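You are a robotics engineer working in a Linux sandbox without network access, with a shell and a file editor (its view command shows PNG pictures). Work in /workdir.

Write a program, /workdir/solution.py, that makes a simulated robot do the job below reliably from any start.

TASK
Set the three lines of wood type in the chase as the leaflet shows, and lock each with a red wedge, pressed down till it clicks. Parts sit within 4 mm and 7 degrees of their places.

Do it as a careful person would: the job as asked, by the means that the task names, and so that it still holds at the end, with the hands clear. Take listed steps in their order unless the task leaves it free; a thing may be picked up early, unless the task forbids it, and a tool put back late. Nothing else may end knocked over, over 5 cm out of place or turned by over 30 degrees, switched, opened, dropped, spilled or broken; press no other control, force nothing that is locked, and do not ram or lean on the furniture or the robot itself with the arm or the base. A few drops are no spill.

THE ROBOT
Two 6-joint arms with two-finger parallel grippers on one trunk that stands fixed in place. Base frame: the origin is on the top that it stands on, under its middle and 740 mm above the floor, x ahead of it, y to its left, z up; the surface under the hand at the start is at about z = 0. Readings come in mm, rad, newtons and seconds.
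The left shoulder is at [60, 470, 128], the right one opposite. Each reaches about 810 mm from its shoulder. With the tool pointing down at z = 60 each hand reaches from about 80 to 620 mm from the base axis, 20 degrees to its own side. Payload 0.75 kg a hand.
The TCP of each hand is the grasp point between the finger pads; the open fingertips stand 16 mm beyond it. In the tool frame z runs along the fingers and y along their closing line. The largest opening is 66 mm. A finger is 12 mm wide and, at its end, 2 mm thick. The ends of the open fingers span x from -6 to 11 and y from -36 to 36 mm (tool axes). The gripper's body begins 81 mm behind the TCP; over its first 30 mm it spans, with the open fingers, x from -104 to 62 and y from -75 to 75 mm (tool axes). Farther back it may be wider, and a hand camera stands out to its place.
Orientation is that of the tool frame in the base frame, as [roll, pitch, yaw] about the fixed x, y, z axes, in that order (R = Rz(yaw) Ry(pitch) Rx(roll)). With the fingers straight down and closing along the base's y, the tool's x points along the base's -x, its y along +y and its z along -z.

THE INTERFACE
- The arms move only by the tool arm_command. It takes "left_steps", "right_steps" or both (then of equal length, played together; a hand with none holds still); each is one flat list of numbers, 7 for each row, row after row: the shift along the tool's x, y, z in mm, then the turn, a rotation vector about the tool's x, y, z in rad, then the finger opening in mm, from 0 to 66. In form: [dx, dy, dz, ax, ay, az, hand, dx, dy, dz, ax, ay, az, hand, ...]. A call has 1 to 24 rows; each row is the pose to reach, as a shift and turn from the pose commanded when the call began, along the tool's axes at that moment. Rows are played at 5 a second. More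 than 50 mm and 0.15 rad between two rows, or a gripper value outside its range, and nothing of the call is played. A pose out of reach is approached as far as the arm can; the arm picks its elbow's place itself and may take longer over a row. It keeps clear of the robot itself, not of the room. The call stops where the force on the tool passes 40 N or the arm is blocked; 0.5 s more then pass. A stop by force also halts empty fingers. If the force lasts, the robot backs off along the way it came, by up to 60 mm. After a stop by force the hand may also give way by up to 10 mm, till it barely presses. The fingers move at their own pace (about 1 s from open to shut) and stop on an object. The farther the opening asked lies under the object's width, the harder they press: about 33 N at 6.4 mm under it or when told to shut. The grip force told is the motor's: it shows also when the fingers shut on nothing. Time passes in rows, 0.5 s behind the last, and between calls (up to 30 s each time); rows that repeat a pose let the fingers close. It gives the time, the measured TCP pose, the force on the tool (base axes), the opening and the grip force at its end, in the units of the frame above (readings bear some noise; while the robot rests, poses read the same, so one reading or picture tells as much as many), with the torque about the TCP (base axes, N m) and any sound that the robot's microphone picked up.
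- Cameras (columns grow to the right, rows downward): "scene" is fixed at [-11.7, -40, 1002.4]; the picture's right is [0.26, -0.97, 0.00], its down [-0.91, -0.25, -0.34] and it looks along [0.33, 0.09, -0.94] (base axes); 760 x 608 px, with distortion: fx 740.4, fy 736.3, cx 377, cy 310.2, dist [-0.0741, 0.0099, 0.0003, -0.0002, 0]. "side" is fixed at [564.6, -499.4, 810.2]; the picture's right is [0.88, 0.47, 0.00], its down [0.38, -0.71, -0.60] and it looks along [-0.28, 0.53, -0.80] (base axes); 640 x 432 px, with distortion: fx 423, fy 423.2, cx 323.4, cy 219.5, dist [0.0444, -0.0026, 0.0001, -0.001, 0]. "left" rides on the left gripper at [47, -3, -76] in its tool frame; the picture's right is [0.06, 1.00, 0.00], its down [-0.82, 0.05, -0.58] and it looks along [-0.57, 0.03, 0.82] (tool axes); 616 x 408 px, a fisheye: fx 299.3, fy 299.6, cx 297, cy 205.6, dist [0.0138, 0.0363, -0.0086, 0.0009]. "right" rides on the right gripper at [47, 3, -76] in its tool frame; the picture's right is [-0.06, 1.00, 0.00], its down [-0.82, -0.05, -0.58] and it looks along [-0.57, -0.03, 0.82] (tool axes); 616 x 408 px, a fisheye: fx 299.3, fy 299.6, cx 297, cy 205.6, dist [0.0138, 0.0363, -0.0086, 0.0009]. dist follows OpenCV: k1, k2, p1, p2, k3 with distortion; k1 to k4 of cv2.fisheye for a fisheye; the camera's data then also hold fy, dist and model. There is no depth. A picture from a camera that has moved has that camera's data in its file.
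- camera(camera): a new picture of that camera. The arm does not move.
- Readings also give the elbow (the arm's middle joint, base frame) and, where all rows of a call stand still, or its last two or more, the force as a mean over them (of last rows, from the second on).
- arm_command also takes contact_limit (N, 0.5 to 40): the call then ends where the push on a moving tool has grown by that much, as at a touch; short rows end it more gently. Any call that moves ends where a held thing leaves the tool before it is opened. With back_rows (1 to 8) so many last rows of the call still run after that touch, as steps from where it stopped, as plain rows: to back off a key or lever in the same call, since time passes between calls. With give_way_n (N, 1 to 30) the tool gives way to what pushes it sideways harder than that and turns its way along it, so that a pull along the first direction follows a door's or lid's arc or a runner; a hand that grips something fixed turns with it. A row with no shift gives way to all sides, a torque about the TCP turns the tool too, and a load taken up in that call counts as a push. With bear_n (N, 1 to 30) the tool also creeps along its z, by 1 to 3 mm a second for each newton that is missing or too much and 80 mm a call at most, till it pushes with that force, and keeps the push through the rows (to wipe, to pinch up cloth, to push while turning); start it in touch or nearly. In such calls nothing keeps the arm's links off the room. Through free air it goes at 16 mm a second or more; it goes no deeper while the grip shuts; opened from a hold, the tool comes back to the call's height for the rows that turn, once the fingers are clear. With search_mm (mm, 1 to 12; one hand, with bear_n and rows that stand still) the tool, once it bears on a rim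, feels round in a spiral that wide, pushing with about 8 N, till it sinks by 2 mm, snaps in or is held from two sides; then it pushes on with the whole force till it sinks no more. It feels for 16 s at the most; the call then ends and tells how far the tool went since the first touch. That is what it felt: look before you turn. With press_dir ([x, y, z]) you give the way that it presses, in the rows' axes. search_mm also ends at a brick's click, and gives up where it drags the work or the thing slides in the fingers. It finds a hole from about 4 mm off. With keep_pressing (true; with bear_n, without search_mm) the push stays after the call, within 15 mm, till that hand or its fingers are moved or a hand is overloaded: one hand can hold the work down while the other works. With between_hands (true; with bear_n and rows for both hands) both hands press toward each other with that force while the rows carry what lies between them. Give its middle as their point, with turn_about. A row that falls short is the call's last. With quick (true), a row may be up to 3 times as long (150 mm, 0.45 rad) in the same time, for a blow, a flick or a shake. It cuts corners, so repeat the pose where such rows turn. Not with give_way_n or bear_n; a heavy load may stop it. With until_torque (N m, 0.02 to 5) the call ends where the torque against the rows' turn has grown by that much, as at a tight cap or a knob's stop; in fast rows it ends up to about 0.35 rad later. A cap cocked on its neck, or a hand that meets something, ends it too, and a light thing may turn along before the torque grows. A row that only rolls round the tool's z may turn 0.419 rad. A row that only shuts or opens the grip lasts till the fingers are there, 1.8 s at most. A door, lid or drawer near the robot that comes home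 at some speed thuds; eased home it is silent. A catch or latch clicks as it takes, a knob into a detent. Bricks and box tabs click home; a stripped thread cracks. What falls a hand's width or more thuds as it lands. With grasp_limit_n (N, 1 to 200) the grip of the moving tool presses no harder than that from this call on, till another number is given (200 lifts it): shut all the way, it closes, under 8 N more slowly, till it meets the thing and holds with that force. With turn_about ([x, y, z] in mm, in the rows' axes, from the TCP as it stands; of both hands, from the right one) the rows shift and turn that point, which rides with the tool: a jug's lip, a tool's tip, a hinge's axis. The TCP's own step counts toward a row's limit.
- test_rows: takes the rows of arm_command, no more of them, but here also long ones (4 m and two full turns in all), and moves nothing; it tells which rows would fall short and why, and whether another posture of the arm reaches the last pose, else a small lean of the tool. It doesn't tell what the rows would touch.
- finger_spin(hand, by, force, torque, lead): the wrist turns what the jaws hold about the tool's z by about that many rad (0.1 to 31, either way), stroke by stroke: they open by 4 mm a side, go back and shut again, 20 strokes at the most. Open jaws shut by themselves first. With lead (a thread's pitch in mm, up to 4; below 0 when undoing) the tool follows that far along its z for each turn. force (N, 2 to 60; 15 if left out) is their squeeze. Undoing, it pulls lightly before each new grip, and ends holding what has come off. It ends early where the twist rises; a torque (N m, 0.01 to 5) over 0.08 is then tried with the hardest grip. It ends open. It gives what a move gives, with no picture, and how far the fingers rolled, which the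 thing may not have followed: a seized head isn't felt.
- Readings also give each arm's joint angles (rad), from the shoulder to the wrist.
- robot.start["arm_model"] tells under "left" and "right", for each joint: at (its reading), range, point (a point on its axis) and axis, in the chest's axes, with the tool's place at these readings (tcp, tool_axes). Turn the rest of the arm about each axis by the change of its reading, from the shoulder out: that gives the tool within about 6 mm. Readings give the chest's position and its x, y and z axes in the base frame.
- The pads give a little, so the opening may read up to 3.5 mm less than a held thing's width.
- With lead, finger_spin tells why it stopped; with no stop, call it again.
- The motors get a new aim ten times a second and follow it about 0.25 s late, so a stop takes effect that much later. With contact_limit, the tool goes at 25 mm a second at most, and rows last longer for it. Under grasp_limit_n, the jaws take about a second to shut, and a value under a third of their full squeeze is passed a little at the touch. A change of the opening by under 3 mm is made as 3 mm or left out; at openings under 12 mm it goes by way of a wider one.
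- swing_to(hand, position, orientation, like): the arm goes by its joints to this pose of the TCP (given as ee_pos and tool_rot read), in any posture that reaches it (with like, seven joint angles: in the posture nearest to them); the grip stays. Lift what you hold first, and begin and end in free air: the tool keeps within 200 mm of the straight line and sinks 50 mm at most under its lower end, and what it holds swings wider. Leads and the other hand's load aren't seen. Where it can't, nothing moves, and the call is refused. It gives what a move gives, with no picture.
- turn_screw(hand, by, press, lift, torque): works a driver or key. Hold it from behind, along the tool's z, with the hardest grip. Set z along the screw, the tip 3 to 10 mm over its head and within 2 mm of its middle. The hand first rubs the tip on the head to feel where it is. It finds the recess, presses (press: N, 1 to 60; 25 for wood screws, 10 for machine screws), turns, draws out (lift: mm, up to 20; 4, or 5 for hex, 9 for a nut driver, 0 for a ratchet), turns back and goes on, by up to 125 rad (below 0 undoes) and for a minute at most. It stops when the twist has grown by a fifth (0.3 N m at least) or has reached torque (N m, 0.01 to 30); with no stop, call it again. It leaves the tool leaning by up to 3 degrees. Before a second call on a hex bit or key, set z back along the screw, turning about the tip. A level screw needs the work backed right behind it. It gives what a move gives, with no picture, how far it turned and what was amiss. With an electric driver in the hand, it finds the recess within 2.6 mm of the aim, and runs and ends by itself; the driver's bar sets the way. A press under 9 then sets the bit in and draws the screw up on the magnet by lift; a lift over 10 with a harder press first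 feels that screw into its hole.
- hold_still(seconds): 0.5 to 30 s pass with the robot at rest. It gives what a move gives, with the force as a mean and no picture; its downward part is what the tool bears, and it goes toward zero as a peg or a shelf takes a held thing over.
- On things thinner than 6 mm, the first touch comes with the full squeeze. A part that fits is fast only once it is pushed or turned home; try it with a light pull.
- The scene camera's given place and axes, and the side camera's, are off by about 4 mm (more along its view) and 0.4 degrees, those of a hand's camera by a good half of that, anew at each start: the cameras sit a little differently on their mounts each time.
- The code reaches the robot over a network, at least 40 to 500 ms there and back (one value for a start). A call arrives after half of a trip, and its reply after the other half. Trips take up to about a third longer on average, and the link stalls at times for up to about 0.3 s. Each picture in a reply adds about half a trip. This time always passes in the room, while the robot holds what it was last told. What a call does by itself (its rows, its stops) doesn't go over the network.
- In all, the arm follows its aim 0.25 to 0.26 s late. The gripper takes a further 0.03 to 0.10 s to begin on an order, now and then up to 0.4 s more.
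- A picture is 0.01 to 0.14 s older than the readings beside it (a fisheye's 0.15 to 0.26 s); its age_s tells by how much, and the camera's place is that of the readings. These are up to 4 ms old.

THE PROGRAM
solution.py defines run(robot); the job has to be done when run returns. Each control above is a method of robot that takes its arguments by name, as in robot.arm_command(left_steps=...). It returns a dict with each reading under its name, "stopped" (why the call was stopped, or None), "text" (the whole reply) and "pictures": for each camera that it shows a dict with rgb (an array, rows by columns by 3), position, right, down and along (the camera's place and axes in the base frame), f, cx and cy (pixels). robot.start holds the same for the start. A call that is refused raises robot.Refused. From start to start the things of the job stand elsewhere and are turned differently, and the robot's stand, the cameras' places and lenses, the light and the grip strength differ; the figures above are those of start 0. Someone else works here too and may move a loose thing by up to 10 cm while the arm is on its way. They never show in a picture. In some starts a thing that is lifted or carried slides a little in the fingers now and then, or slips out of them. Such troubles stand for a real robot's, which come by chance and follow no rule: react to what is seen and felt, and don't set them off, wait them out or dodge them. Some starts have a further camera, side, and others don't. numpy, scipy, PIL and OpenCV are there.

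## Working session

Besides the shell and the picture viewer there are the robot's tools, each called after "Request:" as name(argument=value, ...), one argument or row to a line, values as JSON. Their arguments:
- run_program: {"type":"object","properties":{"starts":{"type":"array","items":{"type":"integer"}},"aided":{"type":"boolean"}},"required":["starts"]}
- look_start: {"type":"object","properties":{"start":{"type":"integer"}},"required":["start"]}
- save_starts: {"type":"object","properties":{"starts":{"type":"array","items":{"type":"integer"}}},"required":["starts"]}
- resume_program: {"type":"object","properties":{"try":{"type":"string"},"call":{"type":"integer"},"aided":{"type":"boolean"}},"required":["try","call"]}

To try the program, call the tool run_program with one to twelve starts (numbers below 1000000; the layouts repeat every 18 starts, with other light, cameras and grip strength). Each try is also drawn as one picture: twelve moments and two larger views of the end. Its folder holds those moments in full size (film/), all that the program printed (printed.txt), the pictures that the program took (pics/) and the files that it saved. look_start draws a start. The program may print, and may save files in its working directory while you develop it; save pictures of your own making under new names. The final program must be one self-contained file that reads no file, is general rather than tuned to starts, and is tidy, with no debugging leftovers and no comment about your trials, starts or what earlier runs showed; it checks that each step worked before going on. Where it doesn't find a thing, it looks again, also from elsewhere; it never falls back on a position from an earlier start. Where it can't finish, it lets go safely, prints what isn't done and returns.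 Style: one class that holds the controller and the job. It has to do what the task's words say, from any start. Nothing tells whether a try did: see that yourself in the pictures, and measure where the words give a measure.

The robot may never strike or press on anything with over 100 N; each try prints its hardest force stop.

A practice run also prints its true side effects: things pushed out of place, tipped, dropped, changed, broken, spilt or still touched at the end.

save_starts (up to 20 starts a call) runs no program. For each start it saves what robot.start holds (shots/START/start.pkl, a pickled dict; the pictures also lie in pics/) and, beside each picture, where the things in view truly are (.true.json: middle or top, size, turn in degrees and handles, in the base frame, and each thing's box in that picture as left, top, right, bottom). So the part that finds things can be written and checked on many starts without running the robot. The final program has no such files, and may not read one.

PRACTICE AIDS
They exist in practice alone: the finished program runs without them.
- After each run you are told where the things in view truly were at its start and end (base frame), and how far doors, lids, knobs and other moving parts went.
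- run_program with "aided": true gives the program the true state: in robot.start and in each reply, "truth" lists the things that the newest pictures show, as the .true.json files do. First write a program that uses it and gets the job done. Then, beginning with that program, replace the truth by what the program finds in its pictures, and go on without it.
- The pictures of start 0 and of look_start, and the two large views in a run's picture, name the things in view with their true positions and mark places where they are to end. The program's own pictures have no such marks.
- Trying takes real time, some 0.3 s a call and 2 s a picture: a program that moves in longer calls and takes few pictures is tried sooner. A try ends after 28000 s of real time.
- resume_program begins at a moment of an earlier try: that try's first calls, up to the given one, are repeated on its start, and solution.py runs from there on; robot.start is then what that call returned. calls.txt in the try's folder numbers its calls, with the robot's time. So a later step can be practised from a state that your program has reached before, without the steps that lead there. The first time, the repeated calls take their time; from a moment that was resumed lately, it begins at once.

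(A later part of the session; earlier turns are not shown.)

```bash
cd /workdir && ls && wc -l src.py solution.py && cat mk.sh && grep -E "FAULT|XX|lost|fallen|forget" runs/020_start150/dev.txt | head -40
```

```text
__pycache__
ba0.py
ba1.py
cal.py
cal2.py
ce.py
ce2.py
ce3.py
chase0.py
chase1.py
ck.py
ck2.py
dbg.py
devlib.py
ed.py
ends.py
f0.py
f1.py
fake.py
ff.py
fl.py
fr.py
fr2.py
fr3.py
gd.py
gd2.py
gh.py
gl.py
gl2.py
gl3.py
glyph.py
ident.py
ident2.py
kin.py
lf.py
lm.py
mk.sh
mont.py
ov.py
parts
pc.py
pics
pics.py
plot.py
pnp.py
rc.py
rc2.py
reach.py
replay.py
res.sh
runs
sc.py
shots
show.sh
solution.py
src.py
start0
t1.py
t10.py
t11.py
t12.py
t13.py
t14.py
t15.py
t16.py
t17.py
t2.py
t3.py
t4.py
t5.py
t6.py
t7.py
t8.py
t9.py
tmp
tr.sh
vis.py
w0.py
w1.py
w2.py
w3.py
w4.py
  1798 src.py
  1919 solution.py
  3717 total
#!/bin/sh
# usage: mk.sh [extra python line]
cd /workdir; cat parts/a_head.py parts/b_class.py > src.py; cat src.py parts/z_dev.py > solution.py; echo "$1" >> solution.py; python3 -m py_compile solution.py
[136 280s]   FAULT drop R
[137 284s]    forget R [ 257. -139.   71.]
[137 284s]    XX swing the R slipped out of the fingers
[137 284s]   lost [ 257. -139.   71.]
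[140 288s]   fallen R [ 255.8 -139.1   25.2] [0. 0. 1.] R [ 256.  -139.9   13.4]
[219 436s]    forget wedge [341. 438.   5.]
[257 503s]    forget wedge [405. 342.   7.]
[259 507s]   FAULT drop E
[260 512s]    forget E [409. 217.  71.]
[260 512s]    XX swing the E slipped out of the fingers
[260 512s]   lost [409. 217.  71.]
```

```bash
cd /workdir && cat parts/a_head.py
```

```text
"""Sets three lines of wood type in a chase and locks each line with a wedge.

One Kalman filter holds the errors of the arms and cameras and the pose of every part. Each picture
updates it from the letter faces, the chase's edges, the wedges' outlines and the fingertips.
Lengths are in mm, angles in rad, and poses are 4 x 4 matrices.
"""
import itertools
from types import SimpleNamespace as Record

import cv2
import numpy as np
from numpy.linalg import LinAlgError, inv, norm
from scipy.linalg import block_diag
from scipy.ndimage import gaussian_filter1d
from scipy.optimize import least_squares
from scipy.spatial.transform import Rotation

X, Y, Z = 0, 1, 2
EYE = np.eye(4)

# The leaflet: each line from the closed end of its channel to the red end.
LINES = (("T", "E", "A", "R", "leaf"), ("flower", "G", "L", "U", "E"), ("C", "R", "E", "A", "T", "E"))
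GLYPHS = ("T", "E", "A", "R", "G", "L", "U", "C", "F", "P", "leaf", "flower")
FACE, RELIEF = 10.75, 1.5       # the raised letter: its mean height over the block's middle, and its depth
WEDGE = (16.0, 29.5, 20.5)
WEDGE_TIP, WEDGE_TAPER = 9.1, 7.6

# The chase. Its x axis points from the red end to the closed end.
PITCH, HALF_WIDTH, HALF_LENGTH, FLOOR, WALL, RED_FROM = 49.3, 15.74, 75.08, 5.0, 14.0, -59.1
OUTER, OUTER_TOP, CHAMFER = (87.0, 77.0), 12.0, (1.6, 2.0)
BOARD = 6.0                     # thickness of the boards that the parts lie on
SKYLINE = 30.0                  # height of the tallest part
LEAFLET_FOOT, LEAFLET_SLOPE, LEAFLET_HALF = 500.0, 0.72, 235.0
TABLE_HALF = 590.0              # a wall may stand just beyond

# The robot.
UPPER_ARM, FOREARM, HAND = 305.94, 300.0, 200.0
JOINT_LOW = np.array([-1.31, -1.45, 0.33, -2.7, 0.35, -2.8])
JOINT_HIGH = np.array([1.31, 1.33, 2.75, 2.7, 2.1, 2.8])
TIP, PAD, WIDE = 16.0, 3.0, 66.0
TIP_CORNERS = np.array(list(itertools.product((-2.0, 8.0), (-22.0, 22.0), (TIP,))))
BODY_LOW, BODY_HIGH = np.array([-104.0, -75, -160]), np.array([62.0, 75, -81])
BODY_CORNERS = np.array(list(itertools.product(*zip(BODY_LOW, BODY_HIGH)))
                        + list(itertools.product((-45, 45), (-45, 45), (-240,))))

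# Colour contrasts on which edges are looked for.
BRIGHT_FLOOR, OUTSIDE, RED_FLOOR, RED_TINT, RED_AMOUNT, NOT_FINGER = range(6)


# ---------------------------------------------------------------------------------------- geometry

def pose(turn, place):
    result = np.eye(4)
    result[:3, :3], result[:3, 3] = turn, place
    return result


def shift(x, y, z):
    return pose(EYE[:3, :3], (x, y, z))


def spin(axis, angle):
    i, j = (axis + 1) % 3, (axis + 2) % 3
    result = np.eye(4)
    result[i, i] = result[j, j] = np.cos(angle)
    result[j, i], result[i, j] = np.sin(angle), -np.sin(angle)
    return result


def flat(x, y, z, yaw):
    return shift(x, y, z) @ spin(Z, yaw)


def nudge(twist):
    """The pose for a shift and a rotation vector."""
    return pose(cv2.Rodrigues(np.array(twist[3:], float))[0], twist[:3])


def twist_of(frame):
    return np.r_[frame[:3, 3], Rotation.from_matrix(frame[:3, :3]).as_rotvec()]


def apply(frame, points):
    return np.asarray(points, float) @ frame[:3, :3].T + frame[:3, 3]


def adjoint(frame):
    result = np.zeros((6, 6))
    result[:3, :3] = result[3:, 3:] = frame[:3, :3]
    result[:3, 3:] = np.cross(frame[:3, 3], frame[:3, :3].T).T
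    return result


def unit(vectors):
    return vectors / (norm(vectors, axis=-1, keepdims=True) + 1e-12)


def raised(frame, height):
    return shift(0, 0, height) @ frame


def heading(frame):
    """The yaw of a part, taken from its y axis, or from its x axis where the y axis is upright."""
    if abs(frame[Z, Y]) > 0.8:
        return np.arctan2(frame[Y, X], frame[X, X])
    return np.arctan2(-frame[X, Y], frame[Y, Y])


def are_apart(frame, other, distance):
    offset = twist_of(inv(frame) @ other)
    return norm(offset[:3]) > distance or norm(offset[3:]) > 0.1


def squared(frame):
    """The turn by right angles that is nearest to that of a pose."""
    return pose(max(Rotation.create_group("O").as_matrix(), key=lambda turn: (turn * frame[:3, :3]).sum()), (0, 0, 0))


def size_of(kind):
    return np.array(WEDGE if kind == "wedge" else (22.0 if len(kind) == 1 else 44.0, 30.0, 23.0))


def corners_of(kind):
    if kind != "wedge":
        return np.array(list(itertools.product((-0.5, 0.5), repeat=3))) * size_of(kind)
    thick, long, high = np.array(WEDGE) / 2
    profile = ((thick, high), (thick, WEDGE_TAPER - high), (WEDGE_TIP / 2, -high))
    return np.array([(side * x, y, z) for side in (-1, 1) for y in (-long, long) for x, z in profile])


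def width_in(grip, kind):
    """How wide a part is between the fingers; grip is the tool's pose on it."""
    return round(abs(grip[:3, Y]) @ size_of(kind) + 0.1)


def underside(kind, frame):
    return apply(frame, corners_of(kind))[:, Z].min()


def resting(kind, frame, level):
    """The pose moved up or down till the part stands on that level."""
    return raised(frame, level - underside(kind, frame))


# ---------------------------------------------------------------------------------------- the arms

def forward(q):
    """The tool's pose from the shoulder."""
    wrist = spin(Z, q[0]) @ spin(Y, q[1]) @ shift(0, 0, UPPER_ARM) @ spin(Y, q[2]) @ shift(0, 0, FOREARM)
    return wrist @ spin(Z, q[3]) @ spin(Y, q[4]) @ spin(Z, q[5]) @ shift(0, 0, HAND)


def inverse(tool, least_bend=0.0):
    """The joint angles for a pose; one that is too far is approached with the elbow at least_bend."""
    x, y, z = tool[:3, 3] - HAND * tool[:3, Z]
    cosine = (x * x + y * y + z * z - UPPER_ARM ** 2 - FOREARM ** 2) / (2 * UPPER_ARM * FOREARM)
    bend = max(np.arccos(np.clip(cosine, -1, 1)), least_bend)
    swing = np.arctan2(y, x)
    lift = np.arctan2(np.hypot(x, y), z) - np.arctan2(FOREARM * np.sin(bend), UPPER_ARM + FOREARM * np.cos(bend))
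    rest = (spin(Z, swing) @ spin(Y, lift + bend)).T @ tool
    return np.array([swing, lift, bend, np.arctan2(rest[1, 2], rest[0, 2]),
                     np.arccos(np.clip(rest[2, 2], -1, 1)), np.arctan2(rest[2, 1], -rest[2, 0])])


def levers(q):
    """How far the upper arm, the forearm and the hand each stand out sideways, in metres."""
    return np.array([UPPER_ARM * np.sin(q[1]), FOREARM * np.sin(q[1] + q[2]),
                     HAND * np.sin(q[1] + q[2] + q[4]) * np.cos(q[3])]) / 1000


def joint_errors(q):
    """The matrix that maps 6 offsets, 6 gains and 3 sags under gravity to the joints' true errors."""
    sag = np.zeros((6, 3))
    sag[[4, 2, 1], [0, 1, 2]] = np.cumsum(levers(q)[::-1] * (2.9, 15.7, 26.5))
    return np.c_[np.eye(6), np.diag(q - (0, 0.6, 1.1, 0, 1.4, 0)), sag]


def friction(q):
    """Middle and half width of the band in which a joint's command lies without moving the joint."""
    upper, fore, hand = levers(q)
    load = upper + 0.45 * fore - 0.3
    return (np.array([0, -4.5 - 47 * load, 7.5 - 42.6 * fore, 0, -4.7 * hand, 0]) / 1000,
            np.array([2.6, max(19 + 40 * load, 8), 7.1, 1.9, 2.8, 3.1]) / 1000)


def hand_depth(points, opening):
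    """How deep points in the tool frame lie in the fingers or the gripper's body; below 0 outside."""
    x, y, back = points[:, X], abs(points[:, Y]) - opening / 2, TIP - points[:, Z]
    finger = np.min([back, 100 - back, y, 1.8 + 0.45 * back - y, x + 2 + 0.37 * back, 8 + 0.2 * back - x], axis=0)
    return np.maximum(finger, np.minimum(points - BODY_LOW, BODY_HIGH - points).min(axis=1))


def room_depth(tool, q, leaflet_y):
    """How far the gripper's body or the upper arm reaches into the table, the leaflet, the mast or the sides."""
    x, y, z = apply(tool, BODY_CORNERS).T
    table = np.where(abs(y) > 450, 45, BOARD + 6) - z
    leaflet = np.minimum((x - LEAFLET_FOOT - LEAFLET_SLOPE * z) * 0.8, LEAFLET_HALF - abs(y - leaflet_y))
    mast = apply(inv(tool), [(0, 0, height) for height in range(0, 420, 30)])
    beside_mast = norm(mast - np.clip(mast, BODY_LOW - (0, 0, 80), BODY_HIGH + (0, 0, 40)), axis=1)
    elbow_out = UPPER_ARM * np.sin(0.2 - q[1]) * abs(np.sin(q[0]))
    return max(table.max(), leaflet.max(), 60 - beside_mast.min(), abs(y).max() - TABLE_HALF, elbow_out - 75)


# ---------------------------------------------------------------------------------------- pictures

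def make_view(picture):
    image = np.asarray(picture["rgb"], np.float32)
    focal, centre = np.array([picture["f"], picture.get("fy", picture["f"])]), (picture["cx"], picture["cy"])
    axes = Rotation.from_matrix(np.array([picture["right"], picture["down"], picture["along"]]).T)
    red, green, blue = np.moveaxis(image, -1, 0)
    view = Record(image=image, wood=0.65 * np.log(red + 10) + 2 * (red - blue) / (red + blue + 20),
                  focal=focal, centre=np.array(centre),
                  dist=np.array(picture.get("dist", np.zeros(5)), float), fisheye=picture.get("model") == "fisheye",
                  stated=pose(axes.as_matrix(), picture["position"]), blind=np.zeros(image.shape[:2], np.uint8))
    if view.fisheye:
        rows, columns = np.indices(view.blind.shape)
        view.blind[np.hypot(columns - centre[0], rows - centre[1]) > 1.1 * focal[0]] = 1
    return view


def project(view, frame, points):
    """The pixels of points that are given in a frame whose pose is seen from the camera."""
    points, k = apply(frame, points), view.dist
    if view.fisheye:
        radius = np.hypot(points[..., 0], points[..., 1]) + 1e-9
        angle = np.minimum(np.arctan2(radius, points[..., 2]), 1.5)
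        bent = angle * np.polyval([k[3], k[2], k[1], k[0], 1], angle ** 2)
        return points[..., :2] * (bent / radius)[..., None] * view.focal + view.centre
    x, y = points[..., 0] / points[..., 2], points[..., 1] / points[..., 2]
    square = x * x + y * y
    gain = np.polyval([k[4], k[1], k[0], 1], square)
    return np.stack([x * gain + 2 * k[2] * x * y + k[3] * (square + 2 * x * x),
                     y * gain + k[2] * (square + 2 * y * y) + 2 * k[3] * x * y], -1) * view.focal + view.centre


def unproject(view, camera, pixels, height):
    """The points at that height which the pixels show."""
    lens = np.array([[view.focal[0], 0, view.centre[0]], [0, view.focal[1], view.centre[1]], [0, 0, 1]])
    undistort = cv2.fisheye.undistortPoints if view.fisheye else cv2.undistortPoints
    rays = undistort(np.array(pixels, float).reshape(-1, 1, 2), lens, view.dist)[:, 0]
    rays = np.c_[rays, np.ones(len(rays))] @ camera[:3, :3].T
    return camera[:3, 3] + rays * ((height - camera[Z, 3]) / np.minimum(rays[:, Z], -1e-3))[:, None]


def sample(image, pixels):
    grid = pixels.reshape(len(pixels), -1, 2).astype(np.float32)
    values = cv2.remap(image, grid, None, cv2.INTER_LINEAR, borderMode=cv2.BORDER_REPLICATE)
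    return values.reshape(pixels.shape[:-1] + image.shape[2:])


def is_blind(view, pixels):
    grid = pixels.reshape(len(pixels), -1, 2).astype(np.float32)
    return cv2.remap(view.blind, grid, None, cv2.INTER_NEAREST, borderValue=1).reshape(pixels.shape[:-1]) > 0


def raster(width, height, density):
    """Points of a rectangle in the xy plane, row by row, as in a picture taken from above."""
    x, y = np.meshgrid((np.arange(round(width * density)) + 0.5) / density - width / 2,
                       height / 2 - (np.arange(round(height * density)) + 0.5) / density)
    return np.stack([x, y, 0 * x], -1)


def pixels_per_mm(view, frame):
    pixels = project(view, frame, [(0, 0, 0), (1, 0, 0), (0, 1, 0)])
    return np.sqrt(abs(np.linalg.det(pixels[1:] - pixels[0])))


def contrasts(colours):
    red, green, blue = np.moveaxis(colours, -1, 0)
    total = red + green + blue
    return np.stack([0.3 * green + 0.7 * blue, 1.8 * green - 0.8 * red, red - green,
                     200 * (red - 2 * green + blue) / (total + 20), red - 2 * green + blue, 40 * np.log(total + 30)])


def find_edges(view, frame, edges, reach):
    """Looks across model edges for a rise in contrast. Gives which are in view, which found, where, and normals."""
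    points, along, rising, contrast = edges[:, :3], edges[:, 3:6], edges[:, 6:9], edges[:, 9].astype(int)
    pixels = project(view, frame, points)
    tangents = unit(project(view, frame, points + along) - pixels)
    normals = tangents[:, ::-1] * (1, -1)
    normals *= np.sign(((project(view, frame, points + rising) - pixels) * normals).sum(1))[:, None]
    steps = np.arange(-reach - 2, reach + 2.1, 0.5)
    across = pixels[:, None] + steps[:, None] * normals[:, None]
    strips = across[:, None] + np.arange(-2, 3)[:, None, None] * tangents[:, None, None]
    rows = np.arange(len(edges))
    all_slopes = 2 * gaussian_filter1d(contrasts(sample(view.image, strips).mean(1)), 1.5, axis=2, order=1)
    slopes = all_slopes[contrast, rows]
    best = slopes[:, 4:-4].argmax(1) + 4
    if contrast[0] == RED_TINT:     # the tint picks the edge, but is biased to its darker side
        slopes = all_slopes[RED_AMOUNT]
        best = np.where(abs(steps - steps[best, None]) <= 1.5, slopes, -np.inf).argmax(1)
    before, peak, after = (slopes[rows, best + step] for step in (-1, 0, 1))
    offsets = steps[best] + 0.25 * (before - after) / np.minimum(before - 2 * peak + after, -1e-6)
    in_view = (contrast == NOT_FINGER) | ~is_blind(view, across).any(1)
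    found = in_view & (peak >= before) & (peak >= after) & (peak > 2.5)
    return in_view, found, pixels + offsets[:, None] * normals, normals


def edge_rows(start, end, count, rising, contrast):
    start, end = np.array(start, float), np.array(end, float)
    return [np.r_[start + (end - start) * share, unit(end - start), rising, contrast]
            for share in (np.arange(count) + 0.5) / count]


def chase_edges(eye):
    """The chase's edges that show steeply enough from a point in its frame."""
    def rim(axis, at, side, top):
        profile = ((at, FLOOR), (at, top - CHAMFER[1]), (at + side * CHAMFER[0], top))
        return min(profile, key=lambda p: side * (p[0] - eye[axis]) / (eye[Z] - p[1]))

    rows = []
    for line, side in itertools.product((-1, 0, 1), (-1, 1)):
        middle = line * PITCH
        y, z = rim(Y, middle + side * HALF_WIDTH, side, OUTER_TOP if line == side else WALL)
        rows += edge_rows((-55, y, z), (68, y, z), 20, (0, -side, 0), BRIGHT_FLOOR)
        x, z = rim(X, side * HALF_LENGTH, side, OUTER_TOP)
        rows += edge_rows((x, middle - 10, z), (x, middle + 10, z), 6, (-side, 0, 0),
                          BRIGHT_FLOOR if side > 0 else RED_FLOOR)
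        rows += edge_rows((RED_FROM, middle, FLOOR), (RED_FROM, middle + side * 10, FLOOR), 3, (1, 0, 0), BRIGHT_FLOOR)
    for side in (-1, 1):
        x, y = side * np.array(OUTER)
        z = 0 if side * eye[Y] > OUTER[Y] else OUTER_TOP
        rows += edge_rows((-82, y, z), (82, y, z), 21, (0, side, 0), OUTSIDE)
        z = 0 if side * eye[X] > OUTER[X] else OUTER_TOP
        rows += edge_rows((x, -72, z), (x, 72, z), 21, (side, 0, 0), OUTSIDE)
    rows = np.array(rows)
    return rows[unit(eye - rows[:, :3])[:, Z] > 0.55]
< truncated lines 328-340 >
...), 4, (0, -side, 0), NOT_FINGER)
        rows += edge_rows(at(-2.7, 0.17, 13.8), at(-15.09, 3.63, -20), 8, (0, -side, 0), NOT_FINGER)
        rows += edge_rows(at(8.2, 2.33, 14.8), at(11.9, 10.7, -4), 8, (1, 0, 0), NOT_FINGER)
    return np.array(rows)


def mask_fingers(view, tool, opening):
    outline = np.array([(8, 0, TIP), (8, 1.8, TIP), (18, 24.5, -35), (20, 140, -35), (-90, 140, -70),
                        (-90, 14, -70), (-33, 8.5, -70), (-2, 0, TIP), (8, 0, TIP)]) + (0, opening / 2, 0)
    outline = np.concatenate([np.linspace(a, b, 8) for a, b in zip(outline, outline[1:])])
    mask = np.zeros_like(view.blind)
    for side in (-1, 1):
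        cv2.fillPoly(mask, [project(view, tool, outline * (1, side, 1)).round().astype(np.int32)], 1)
    view.blind |= cv2.dilate(mask, np.ones((5, 5), np.uint8))


def silhouette(view, frame, corners):
    """The corners that bound a convex part in the picture, in turn, and their pixels."""
    pixels = project(view, frame, corners)
    order = cv2.convexHull(pixels.astype(np.float32), returnPoints=False)[:, 0]
    return corners[order], pixels[order]


def wedge_edges(view, frame):
    corners, pixels = silhouette(view, frame, corners_of("wedge"))
    rows = []
    for i in range(len(corners)):
        start, end = corners[i - 1], corners[i]
        length = norm(pixels[i] - pixels[i - 1])
        if length > 8:
            trim = (end - start) * 2 / length
            rows += edge_rows(start + trim, end - trim, int(length / 6), -unit(start + end), RED_TINT)
    return np.array(rows).reshape(-1, 10)


def red_outlines(view):
    """The outlines of the red patches in a picture, without the pixels next to the fingers or the border."""
    colours = cv2.GaussianBlur(view.image, (0, 0), 0.7)
    red, green, blue = np.moveaxis(colours, -1, 0)
    core = (red > 1.9 * green) & (red > 45) & (green - blue < 0.15 * red)
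    mask = ((contrasts(colours)[RED_TINT] > 32) & (view.blind == 0)).astype(np.uint8)
    mask = cv2.morphologyEx(mask, cv2.MORPH_OPEN, np.ones((3, 3), np.uint8))
    near_blind = cv2.dilate(view.blind, np.ones((5, 5), np.uint8), borderValue=1) > 0
    outlines = []
    for contour in cv2.findContours(mask, cv2.RETR_EXTERNAL, cv2.CHAIN_APPROX_NONE)[0]:
        inside = cv2.drawContours(np.zeros_like(mask), [contour], 0, 1, -1) > 0
        pixels = contour[:, 0]
        free = ~near_blind[pixels[:, 1], pixels[:, 0]]
        if inside.sum() > 60 and core[inside].mean() > 0.4 and free.mean() > 0.8:
            outlines.append(Record(pixels=pixels[free][::2].astype(float), area=inside.sum(),
                                   middle=np.argwhere(inside).mean(0)[::-1]))
    return outlines


def outline_misfit(view, frame, pixels):
    """How far each pixel lies outside the silhouette of a wedge."""
    hull = silhouette(view, frame, corners_of("wedge"))[1]
    normals = unit(hull - np.roll(hull, 1, 0))[:, ::-1] * (1, -1)
    return ((pixels[:, None] - hull) * normals).sum(2).max(1) + 0.5


def shading_misfit(view, frame):
    """How much the light changes across the long faces of a wedge, where the model has no crease."""
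    profile, eye, total = corners_of("wedge")[[0, 1, 2, 8, 7, 6]] * (1, 0, 1), inv(frame)[:3, 3], 0
    for start, end in zip(profile, np.roll(profile, 1, 0)):
        along = unit(end - start)
        if np.cross(along, (0, 1, 0)) @ unit(eye - start) > 0.45:
            points = np.linspace(start + 2.2 * along, end - 2.2 * along, 10)[:, None]
            colours = sample(view.image, project(view, frame, points + np.linspace((0, -10, 0), (0, 10, 0), 12)))
            total += np.ptp(np.log(colours.sum(2).mean(1) + 20))
    return total


def fit_wedge(sightings, middle, yaw, levels):
    """Tries each way that a wedge can rest against its pictures. Gives misfit and pose, the best first."""
    def misfit(values, rest):
        frame = flat(*values[:4]) @ rest
        slips = values[4:].reshape(-1, 2)
        parts = [outline_misfit(view, inv(camera) @ frame, pixels + slip)
                 for (view, camera, pixels), slip in zip(sightings, slips)]
        return np.concatenate(parts + [slips.ravel(), [3 * (values[2] - np.mean(levels)) / np.ptp(levels)]])

    fits = []
    for turn, roll in ((0, 0), (0, 1), (2, 1), (0, 2), (1, 0), (1, 1), (3, 1)):
        rest = resting("wedge", spin(Y, roll * np.pi / 2), 0)
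        start = np.r_[middle[:2], np.mean(levels), yaw + turn * np.pi / 2, np.zeros(2 * len(sightings))]
        fit = least_squares(misfit, start, args=(rest,), loss="soft_l1", x_scale="jac", max_nfev=10)
        frame = flat(*fit.x[:4]) @ rest
        shading = np.mean([shading_misfit(view, inv(camera) @ frame) for view, camera, _ in sightings])
        fits.append((fit.cost / len(fit.fun) + 0.7 * shading, frame))
    return sorted(fits, key=lambda fit: fit[0])


def draw_glyph(kind, density=8):
    """The raised face of a block, seen from above and so mirrored, as 1 on 0."""
    def arc(x, y, rx, ry, start, end):
        angles = np.radians(np.linspace(start, end, 24))
        return list(zip(x + rx * np.cos(angles), y + ry * np.sin(angles)))

    def fill(points, value=1):
        pixels = np.array(points) * (density, -density) + np.array(image.shape[::-1]) / 2 - 0.5
        cv2.fillPoly(image, [(pixels * 16).round().astype(np.int32)], value, 8, 4)

    def stroke(points, width, value=1):
        points = np.array(points, float)
        side = unit(np.gradient(points, axis=0))[:, ::-1] * (width / 2, -width / 2)
        fill(np.r_[points + side, (points - side)[::-1]], value)

    image = np.zeros((30 * density, int(size_of(kind)[X]) * density), np.uint8)
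    stem, bar = [(6, -12), (6, 12)], [(-5.5, 0), (8, 0)]
    head, foot = [(-8, 10), (8, 10)], [(-8, -10), (8, -10)]
    bowl = [(8, 10)] + arc(-0.5, 4.5, 5.5, 5.5, 90, 270) + [(8, -1)]
    letters = {"T": [head, [(0, -12), (0, 12)]], "E": [stem, head, bar, foot], "F": [stem, head, bar],
               "L": [stem, foot], "P": [stem, bowl], "R": [stem, bowl, [(-0.5, -1), (-6, -12)]],
               "A": [[(-6, -12), (-0.5, 12)], [(6, -12), (0.5, 12)], [(-4, -4.5), (4, -4.5)]],
               "U": [[(-6, 12)] + arc(0, -4, 6, 6, 180, 360) + [(6, 12)]], "C": [arc(0, 0, 6.3, 10, 145, -145)],
               "G": [arc(0, 0, 6.3, 10, 145, -175), [(-8.2, -1.5), (0.6, -1.5)]]}
    if kind == "leaf":
        share = np.linspace(0, 0.999, 40)
        rim = np.c_[33 * share - 19.3, 10.2 * np.sin(np.pi * share ** 1.15) ** 0.72]
        fill(np.r_[rim, rim[::-1] * (1, -1)])
        stroke([(13, 0), (19, 0)], 2)
    elif kind == "flower":
        for x in (-10, 10):
            for angle in np.arange(6) * np.pi / 3:
                fill(arc(x + 5.6 * np.sin(angle), 5.6 * np.cos(angle), 3.3, 3.3, 0, 360))
            fill(arc(x, 0, 5, 5, 0, 360))
            fill(arc(x, 0, 2.4, 2.4, 0, 360), 0)
    else:
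        for points in letters[kind]:
            stroke(points, 4.2)
    return image.astype(np.float32)


def glyph_template(kind, density, blur, parallax=(0, 0)):
    """How dark a face looks; parallax is how far its top seems shifted, which bares the letter's walls."""
    face = FACES[kind]
    layers = [cv2.warpAffine(face, np.float32([[1, 0, 8 * share * parallax[X]], [0, 1, -8 * share * parallax[Y]]]),
                             face.shape[::-1]) for share in (1, 0, -1)]
    dark = 1.3 * np.max(layers, axis=0) - 0.3 * layers[0]
    return cv2.resize(cv2.GaussianBlur(dark, (0, 0), 8 * blur), None, fx=density / 8, fy=density / 8,
                      interpolation=cv2.INTER_AREA)


FACES = {kind: draw_glyph(kind) for kind in GLYPHS}
COARSE_FACES = {kind: -glyph_template(kind, 1, 0.7)[1:-1, 1:-1] for kind in GLYPHS}


def search_glyphs(view, face, kinds, reach, angles):
    """Matches the faces of these kinds round a pose. Gives score, kind and pose of each, the best first."""
    span = int(max(size_of(kind)[X] for kind in kinds))
    grid = raster(span - 2 + 2 * reach, 28 + 2 * reach, 1)
    best = {kind: (-1.0, kind, face) for kind in kinds}
    for angle in angles:
        turned = face @ spin(Z, angle)
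        patch = sample(view.wood, project(view, turned, grid))
        for kind in kinds:
            trim = (span - int(size_of(kind)[X])) // 2
            scores = cv2.matchTemplate(patch[:, trim:patch.shape[1] - trim], COARSE_FACES[kind], cv2.TM_CCOEFF_NORMED)
            _, score, _, (column, row) = cv2.minMaxLoc(scores)
            if score > best[kind][0]:
                best[kind] = score, kind, turned @ shift(column - reach, reach - row, 0)
    return sorted(best.values(), key=lambda match: -match[0])


def align_glyph(view, face, kind):
    """Warps a face onto the picture. Gives the score, four marks on it, their pixels and their weights."""
    width = size_of(kind)[X]
    grid = raster(width, 30, 2)
    eye, scale = inv(face)[:3, 3], pixels_per_mm(view, face)
    parallax = -RELIEF / 2 * eye[:2] / eye[Z]
    used = (abs(grid[..., :2] + parallax) < (width / 2 - 1, 14)).all(-1)
    open_view = used & ~is_blind(view, project(view, face, grid))
    used = open_view if open_view.sum() > 0.7 * used.sum() else used
    template = glyph_template(kind, 2, np.hypot(1 / scale, 0.3), parallax)
    dy, dx = np.gradient(template, -0.5, 0.5)
    dxx, dyy = np.gradient(dx, 0.5, axis=1)[used], np.gradient(dy, -0.5, axis=0)[used]
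    grid, ink, dx, dy = grid[used], template[used], dx[used], dy[used]
    x, y = grid[:, X], grid[:, Y]
    shading = np.c_[0 * x + 1, x, y, x * x, x * y, y * y]
    basis = np.c_[dx, dx * x, dx * y, dy, dy * x, dy * y, ink, ink * x, ink * y, dxx, dyy, np.hypot(dx, dy), shading]
    solver = inv(basis.T @ basis + np.diag(np.r_[0, 100, 100, 0, 100, 100, np.zeros(12)])) @ basis.T
    warped = face.copy()
    for _ in range(6):
        seen = sample(view.wood, project(view, warped, grid))
        weights = solver @ seen
        contrast = max(-weights[6], 0.05)
        step = np.clip(weights[:6] / contrast, *np.outer((-1, 1), (1.5, 0.08, 0.08) * 2)).reshape(2, 3)
        warped[:, [3, X, Y]] += warped[:, :2] @ step
    stretch = np.linalg.svd((inv(face) @ warped)[:2, :2], compute_uv=False)
    evened = np.c_[seen, ink] - shading[:, :3] @ np.linalg.lstsq(shading[:, :3], np.c_[seen, ink], rcond=None)[0]
    score = -np.corrcoef(evened.T)[0, 1] if abs(stretch - 1).max() < 0.22 and contrast > 0.2 else 0.0
    marks = np.array([(8.0, 0, 0), (-8, 0, 0), (0, 8, 0), (0, -8, 0)])
    pixels = project(view, warped, marks)
    to_plane = inv(np.c_[pixels[0] - pixels[1], pixels[2] - pixels[3]] / 16)
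    to_warp = np.einsum("im,ak->aimk", np.linalg.pinv(np.c_[np.ones(4), marks[:, :2]]), to_plane).reshape(6, 8)
    noise = np.std(seen - basis @ weights) / contrast * np.hypot(5, 6 / scale) + 0.05
    spread = noise ** 2 * (solver @ solver.T)[:6, :6] + np.diag(np.square((0.15, 0.04, 0.01, 0.15, 0.01, 0.04)))
    return Record(score=score, points=marks + (0, 0, FACE), pixels=pixels,
                  weights=inv(np.linalg.cholesky(spread)) @ to_warp)


def is_wood(colours):
    return (colours[..., 0] > 1.05 * colours[..., 1]) & (colours[..., 0] > 1.25 * colours[..., 2])


def faces_camera(view, face):
    return -unit(face[:3, 3]) @ face[:3, Z] > 0.45 and pixels_per_mm(view, face) > 0.8


def dark_spots(view, eye, height):
    """Places at that height where something dark lies on wood."""
    grid = raster(*[2.8 * (eye[Z, 3] - height)] * 2, 0.5) + (*eye[:2, 3], height)
    pixels = project(view, inv(eye), grid)
    colours = sample(view.image, pixels)
    ground = cv2.morphologyEx(colours, cv2.MORPH_CLOSE, np.ones((11, 11), np.uint8))
    dark = (colours[..., 0] < 0.65 * ground[..., 0]) & ~is_blind(view, pixels)
    ink, around = (cv2.GaussianBlur(mask.astype(np.float32), (0, 0), 3) for mask in (dark, is_wood(colours) & ~dark))
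    peaks = (ink == cv2.dilate(ink, np.ones((7, 7), np.uint8))) & (ink > 0.16) & (around > 0.06)
    return grid[peaks][np.argsort(-ink[peaks])]


def read_block(view, face, reach, least=0.6):
    """Tells which face lies within reach of that pose before the camera: its kind and pose, or None."""
    matches = search_glyphs(view, face, GLYPHS, reach, np.arange(36) * np.pi / 18)[:3]
    matches = [(align_glyph(view, face, kind).score, kind, face) for score, kind, face in matches if score > least]
    score, kind, face = max(matches, key=lambda match: match[0], default=(0, None, None))
    return (kind, face) if score > 0.84 else None


def read_fallen(view, eye, spot, kind):
    """Matches one face at every slant near a spot. Gives the best score and the face's pose in the room."""
    best = 0, None
    flanks = np.array(list(itertools.product((-0.4, 0, 0.4), (-0.4, 0, 0.4), (-0.5, -0.85)))) * size_of(kind)
    for slant, count in ((0, 1), (25, 6), (50, 10), (70, 12), (90, 16)):
        for turn in np.arange(count) * 2 * np.pi / count:
            face = inv(eye) @ flat(*spot, turn) @ spin(Y, np.radians(slant))
            if faces_camera(view, face):
                score, _, face = search_glyphs(view, face, (kind,), 14, np.arange(24) * np.pi / 12)[0]
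                if score > 0.7:
                    wood = is_wood(sample(view.image, project(view, face, flanks))).mean()
                    score = align_glyph(view, face, kind).score + 0.3 * score + 0.2 * wood + 0.04 * (slant % 90 == 0)
                    best = max(best, (score, eye @ face), key=lambda match: match[0])
    return best


def search_chase(view, plane, reach, angles):
    """Matches the chase's pattern of red and brown round a pose. Gives the score and the pose."""
    x, y, _ = np.moveaxis(raster(168, 148, 0.25), -1, 0)
    channel = abs((y + PITCH / 2) % PITCH - PITCH / 2) < HALF_WIDTH
    inside = (abs(x) < HALF_LENGTH) & (abs(y) < PITCH + HALF_WIDTH)
    pattern = cv2.GaussianBlur(np.float32(inside * np.where(channel, x < RED_FROM, 0.45)), (0, 0), 0.7)
    red, green, blue = np.moveaxis(cv2.GaussianBlur(view.image, (0, 0), 1.5), -1, 0)
    redness = (red - green) / (red + green + blue + 30) * (view.blind == 0)
    grid, best = raster(168 + 2 * reach, 148 + 2 * reach, 0.25), (-1.0, plane)
    for angle in angles:
        turned = plane @ spin(Z, angle)
        scores = cv2.matchTemplate(sample(redness, project(view, turned, grid)), pattern, cv2.TM_CCOEFF_NORMED)
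        _, score, _, (column, row) = cv2.minMaxLoc(scores)
        if score > best[0]:
            best = score, turned @ shift(4 * column - reach, reach - 4 * row, 0)
    return best


def search_leaflet(view):
    """The y of the leaflet's middle: that of the stretch of its slope which shows the most print."""
    y, z = np.meshgrid(np.arange(-440.0, 440, 2), np.arange(30.0, 130, 2))
    pixels = project(view, inv(view.stated), np.stack([LEAFLET_FOOT + 12 + LEAFLET_SLOPE * z, y, z], -1))
    light = np.log(sample(view.image, pixels).sum(2) + 30)
    detail = abs(cv2.GaussianBlur(light, (0, 0), 0.7) - cv2.GaussianBlur(light, (0, 0), 3))
    return y[0, np.convolve(np.minimum(detail, 0.1).mean(0), np.ones(205), "same").argmax()]
```

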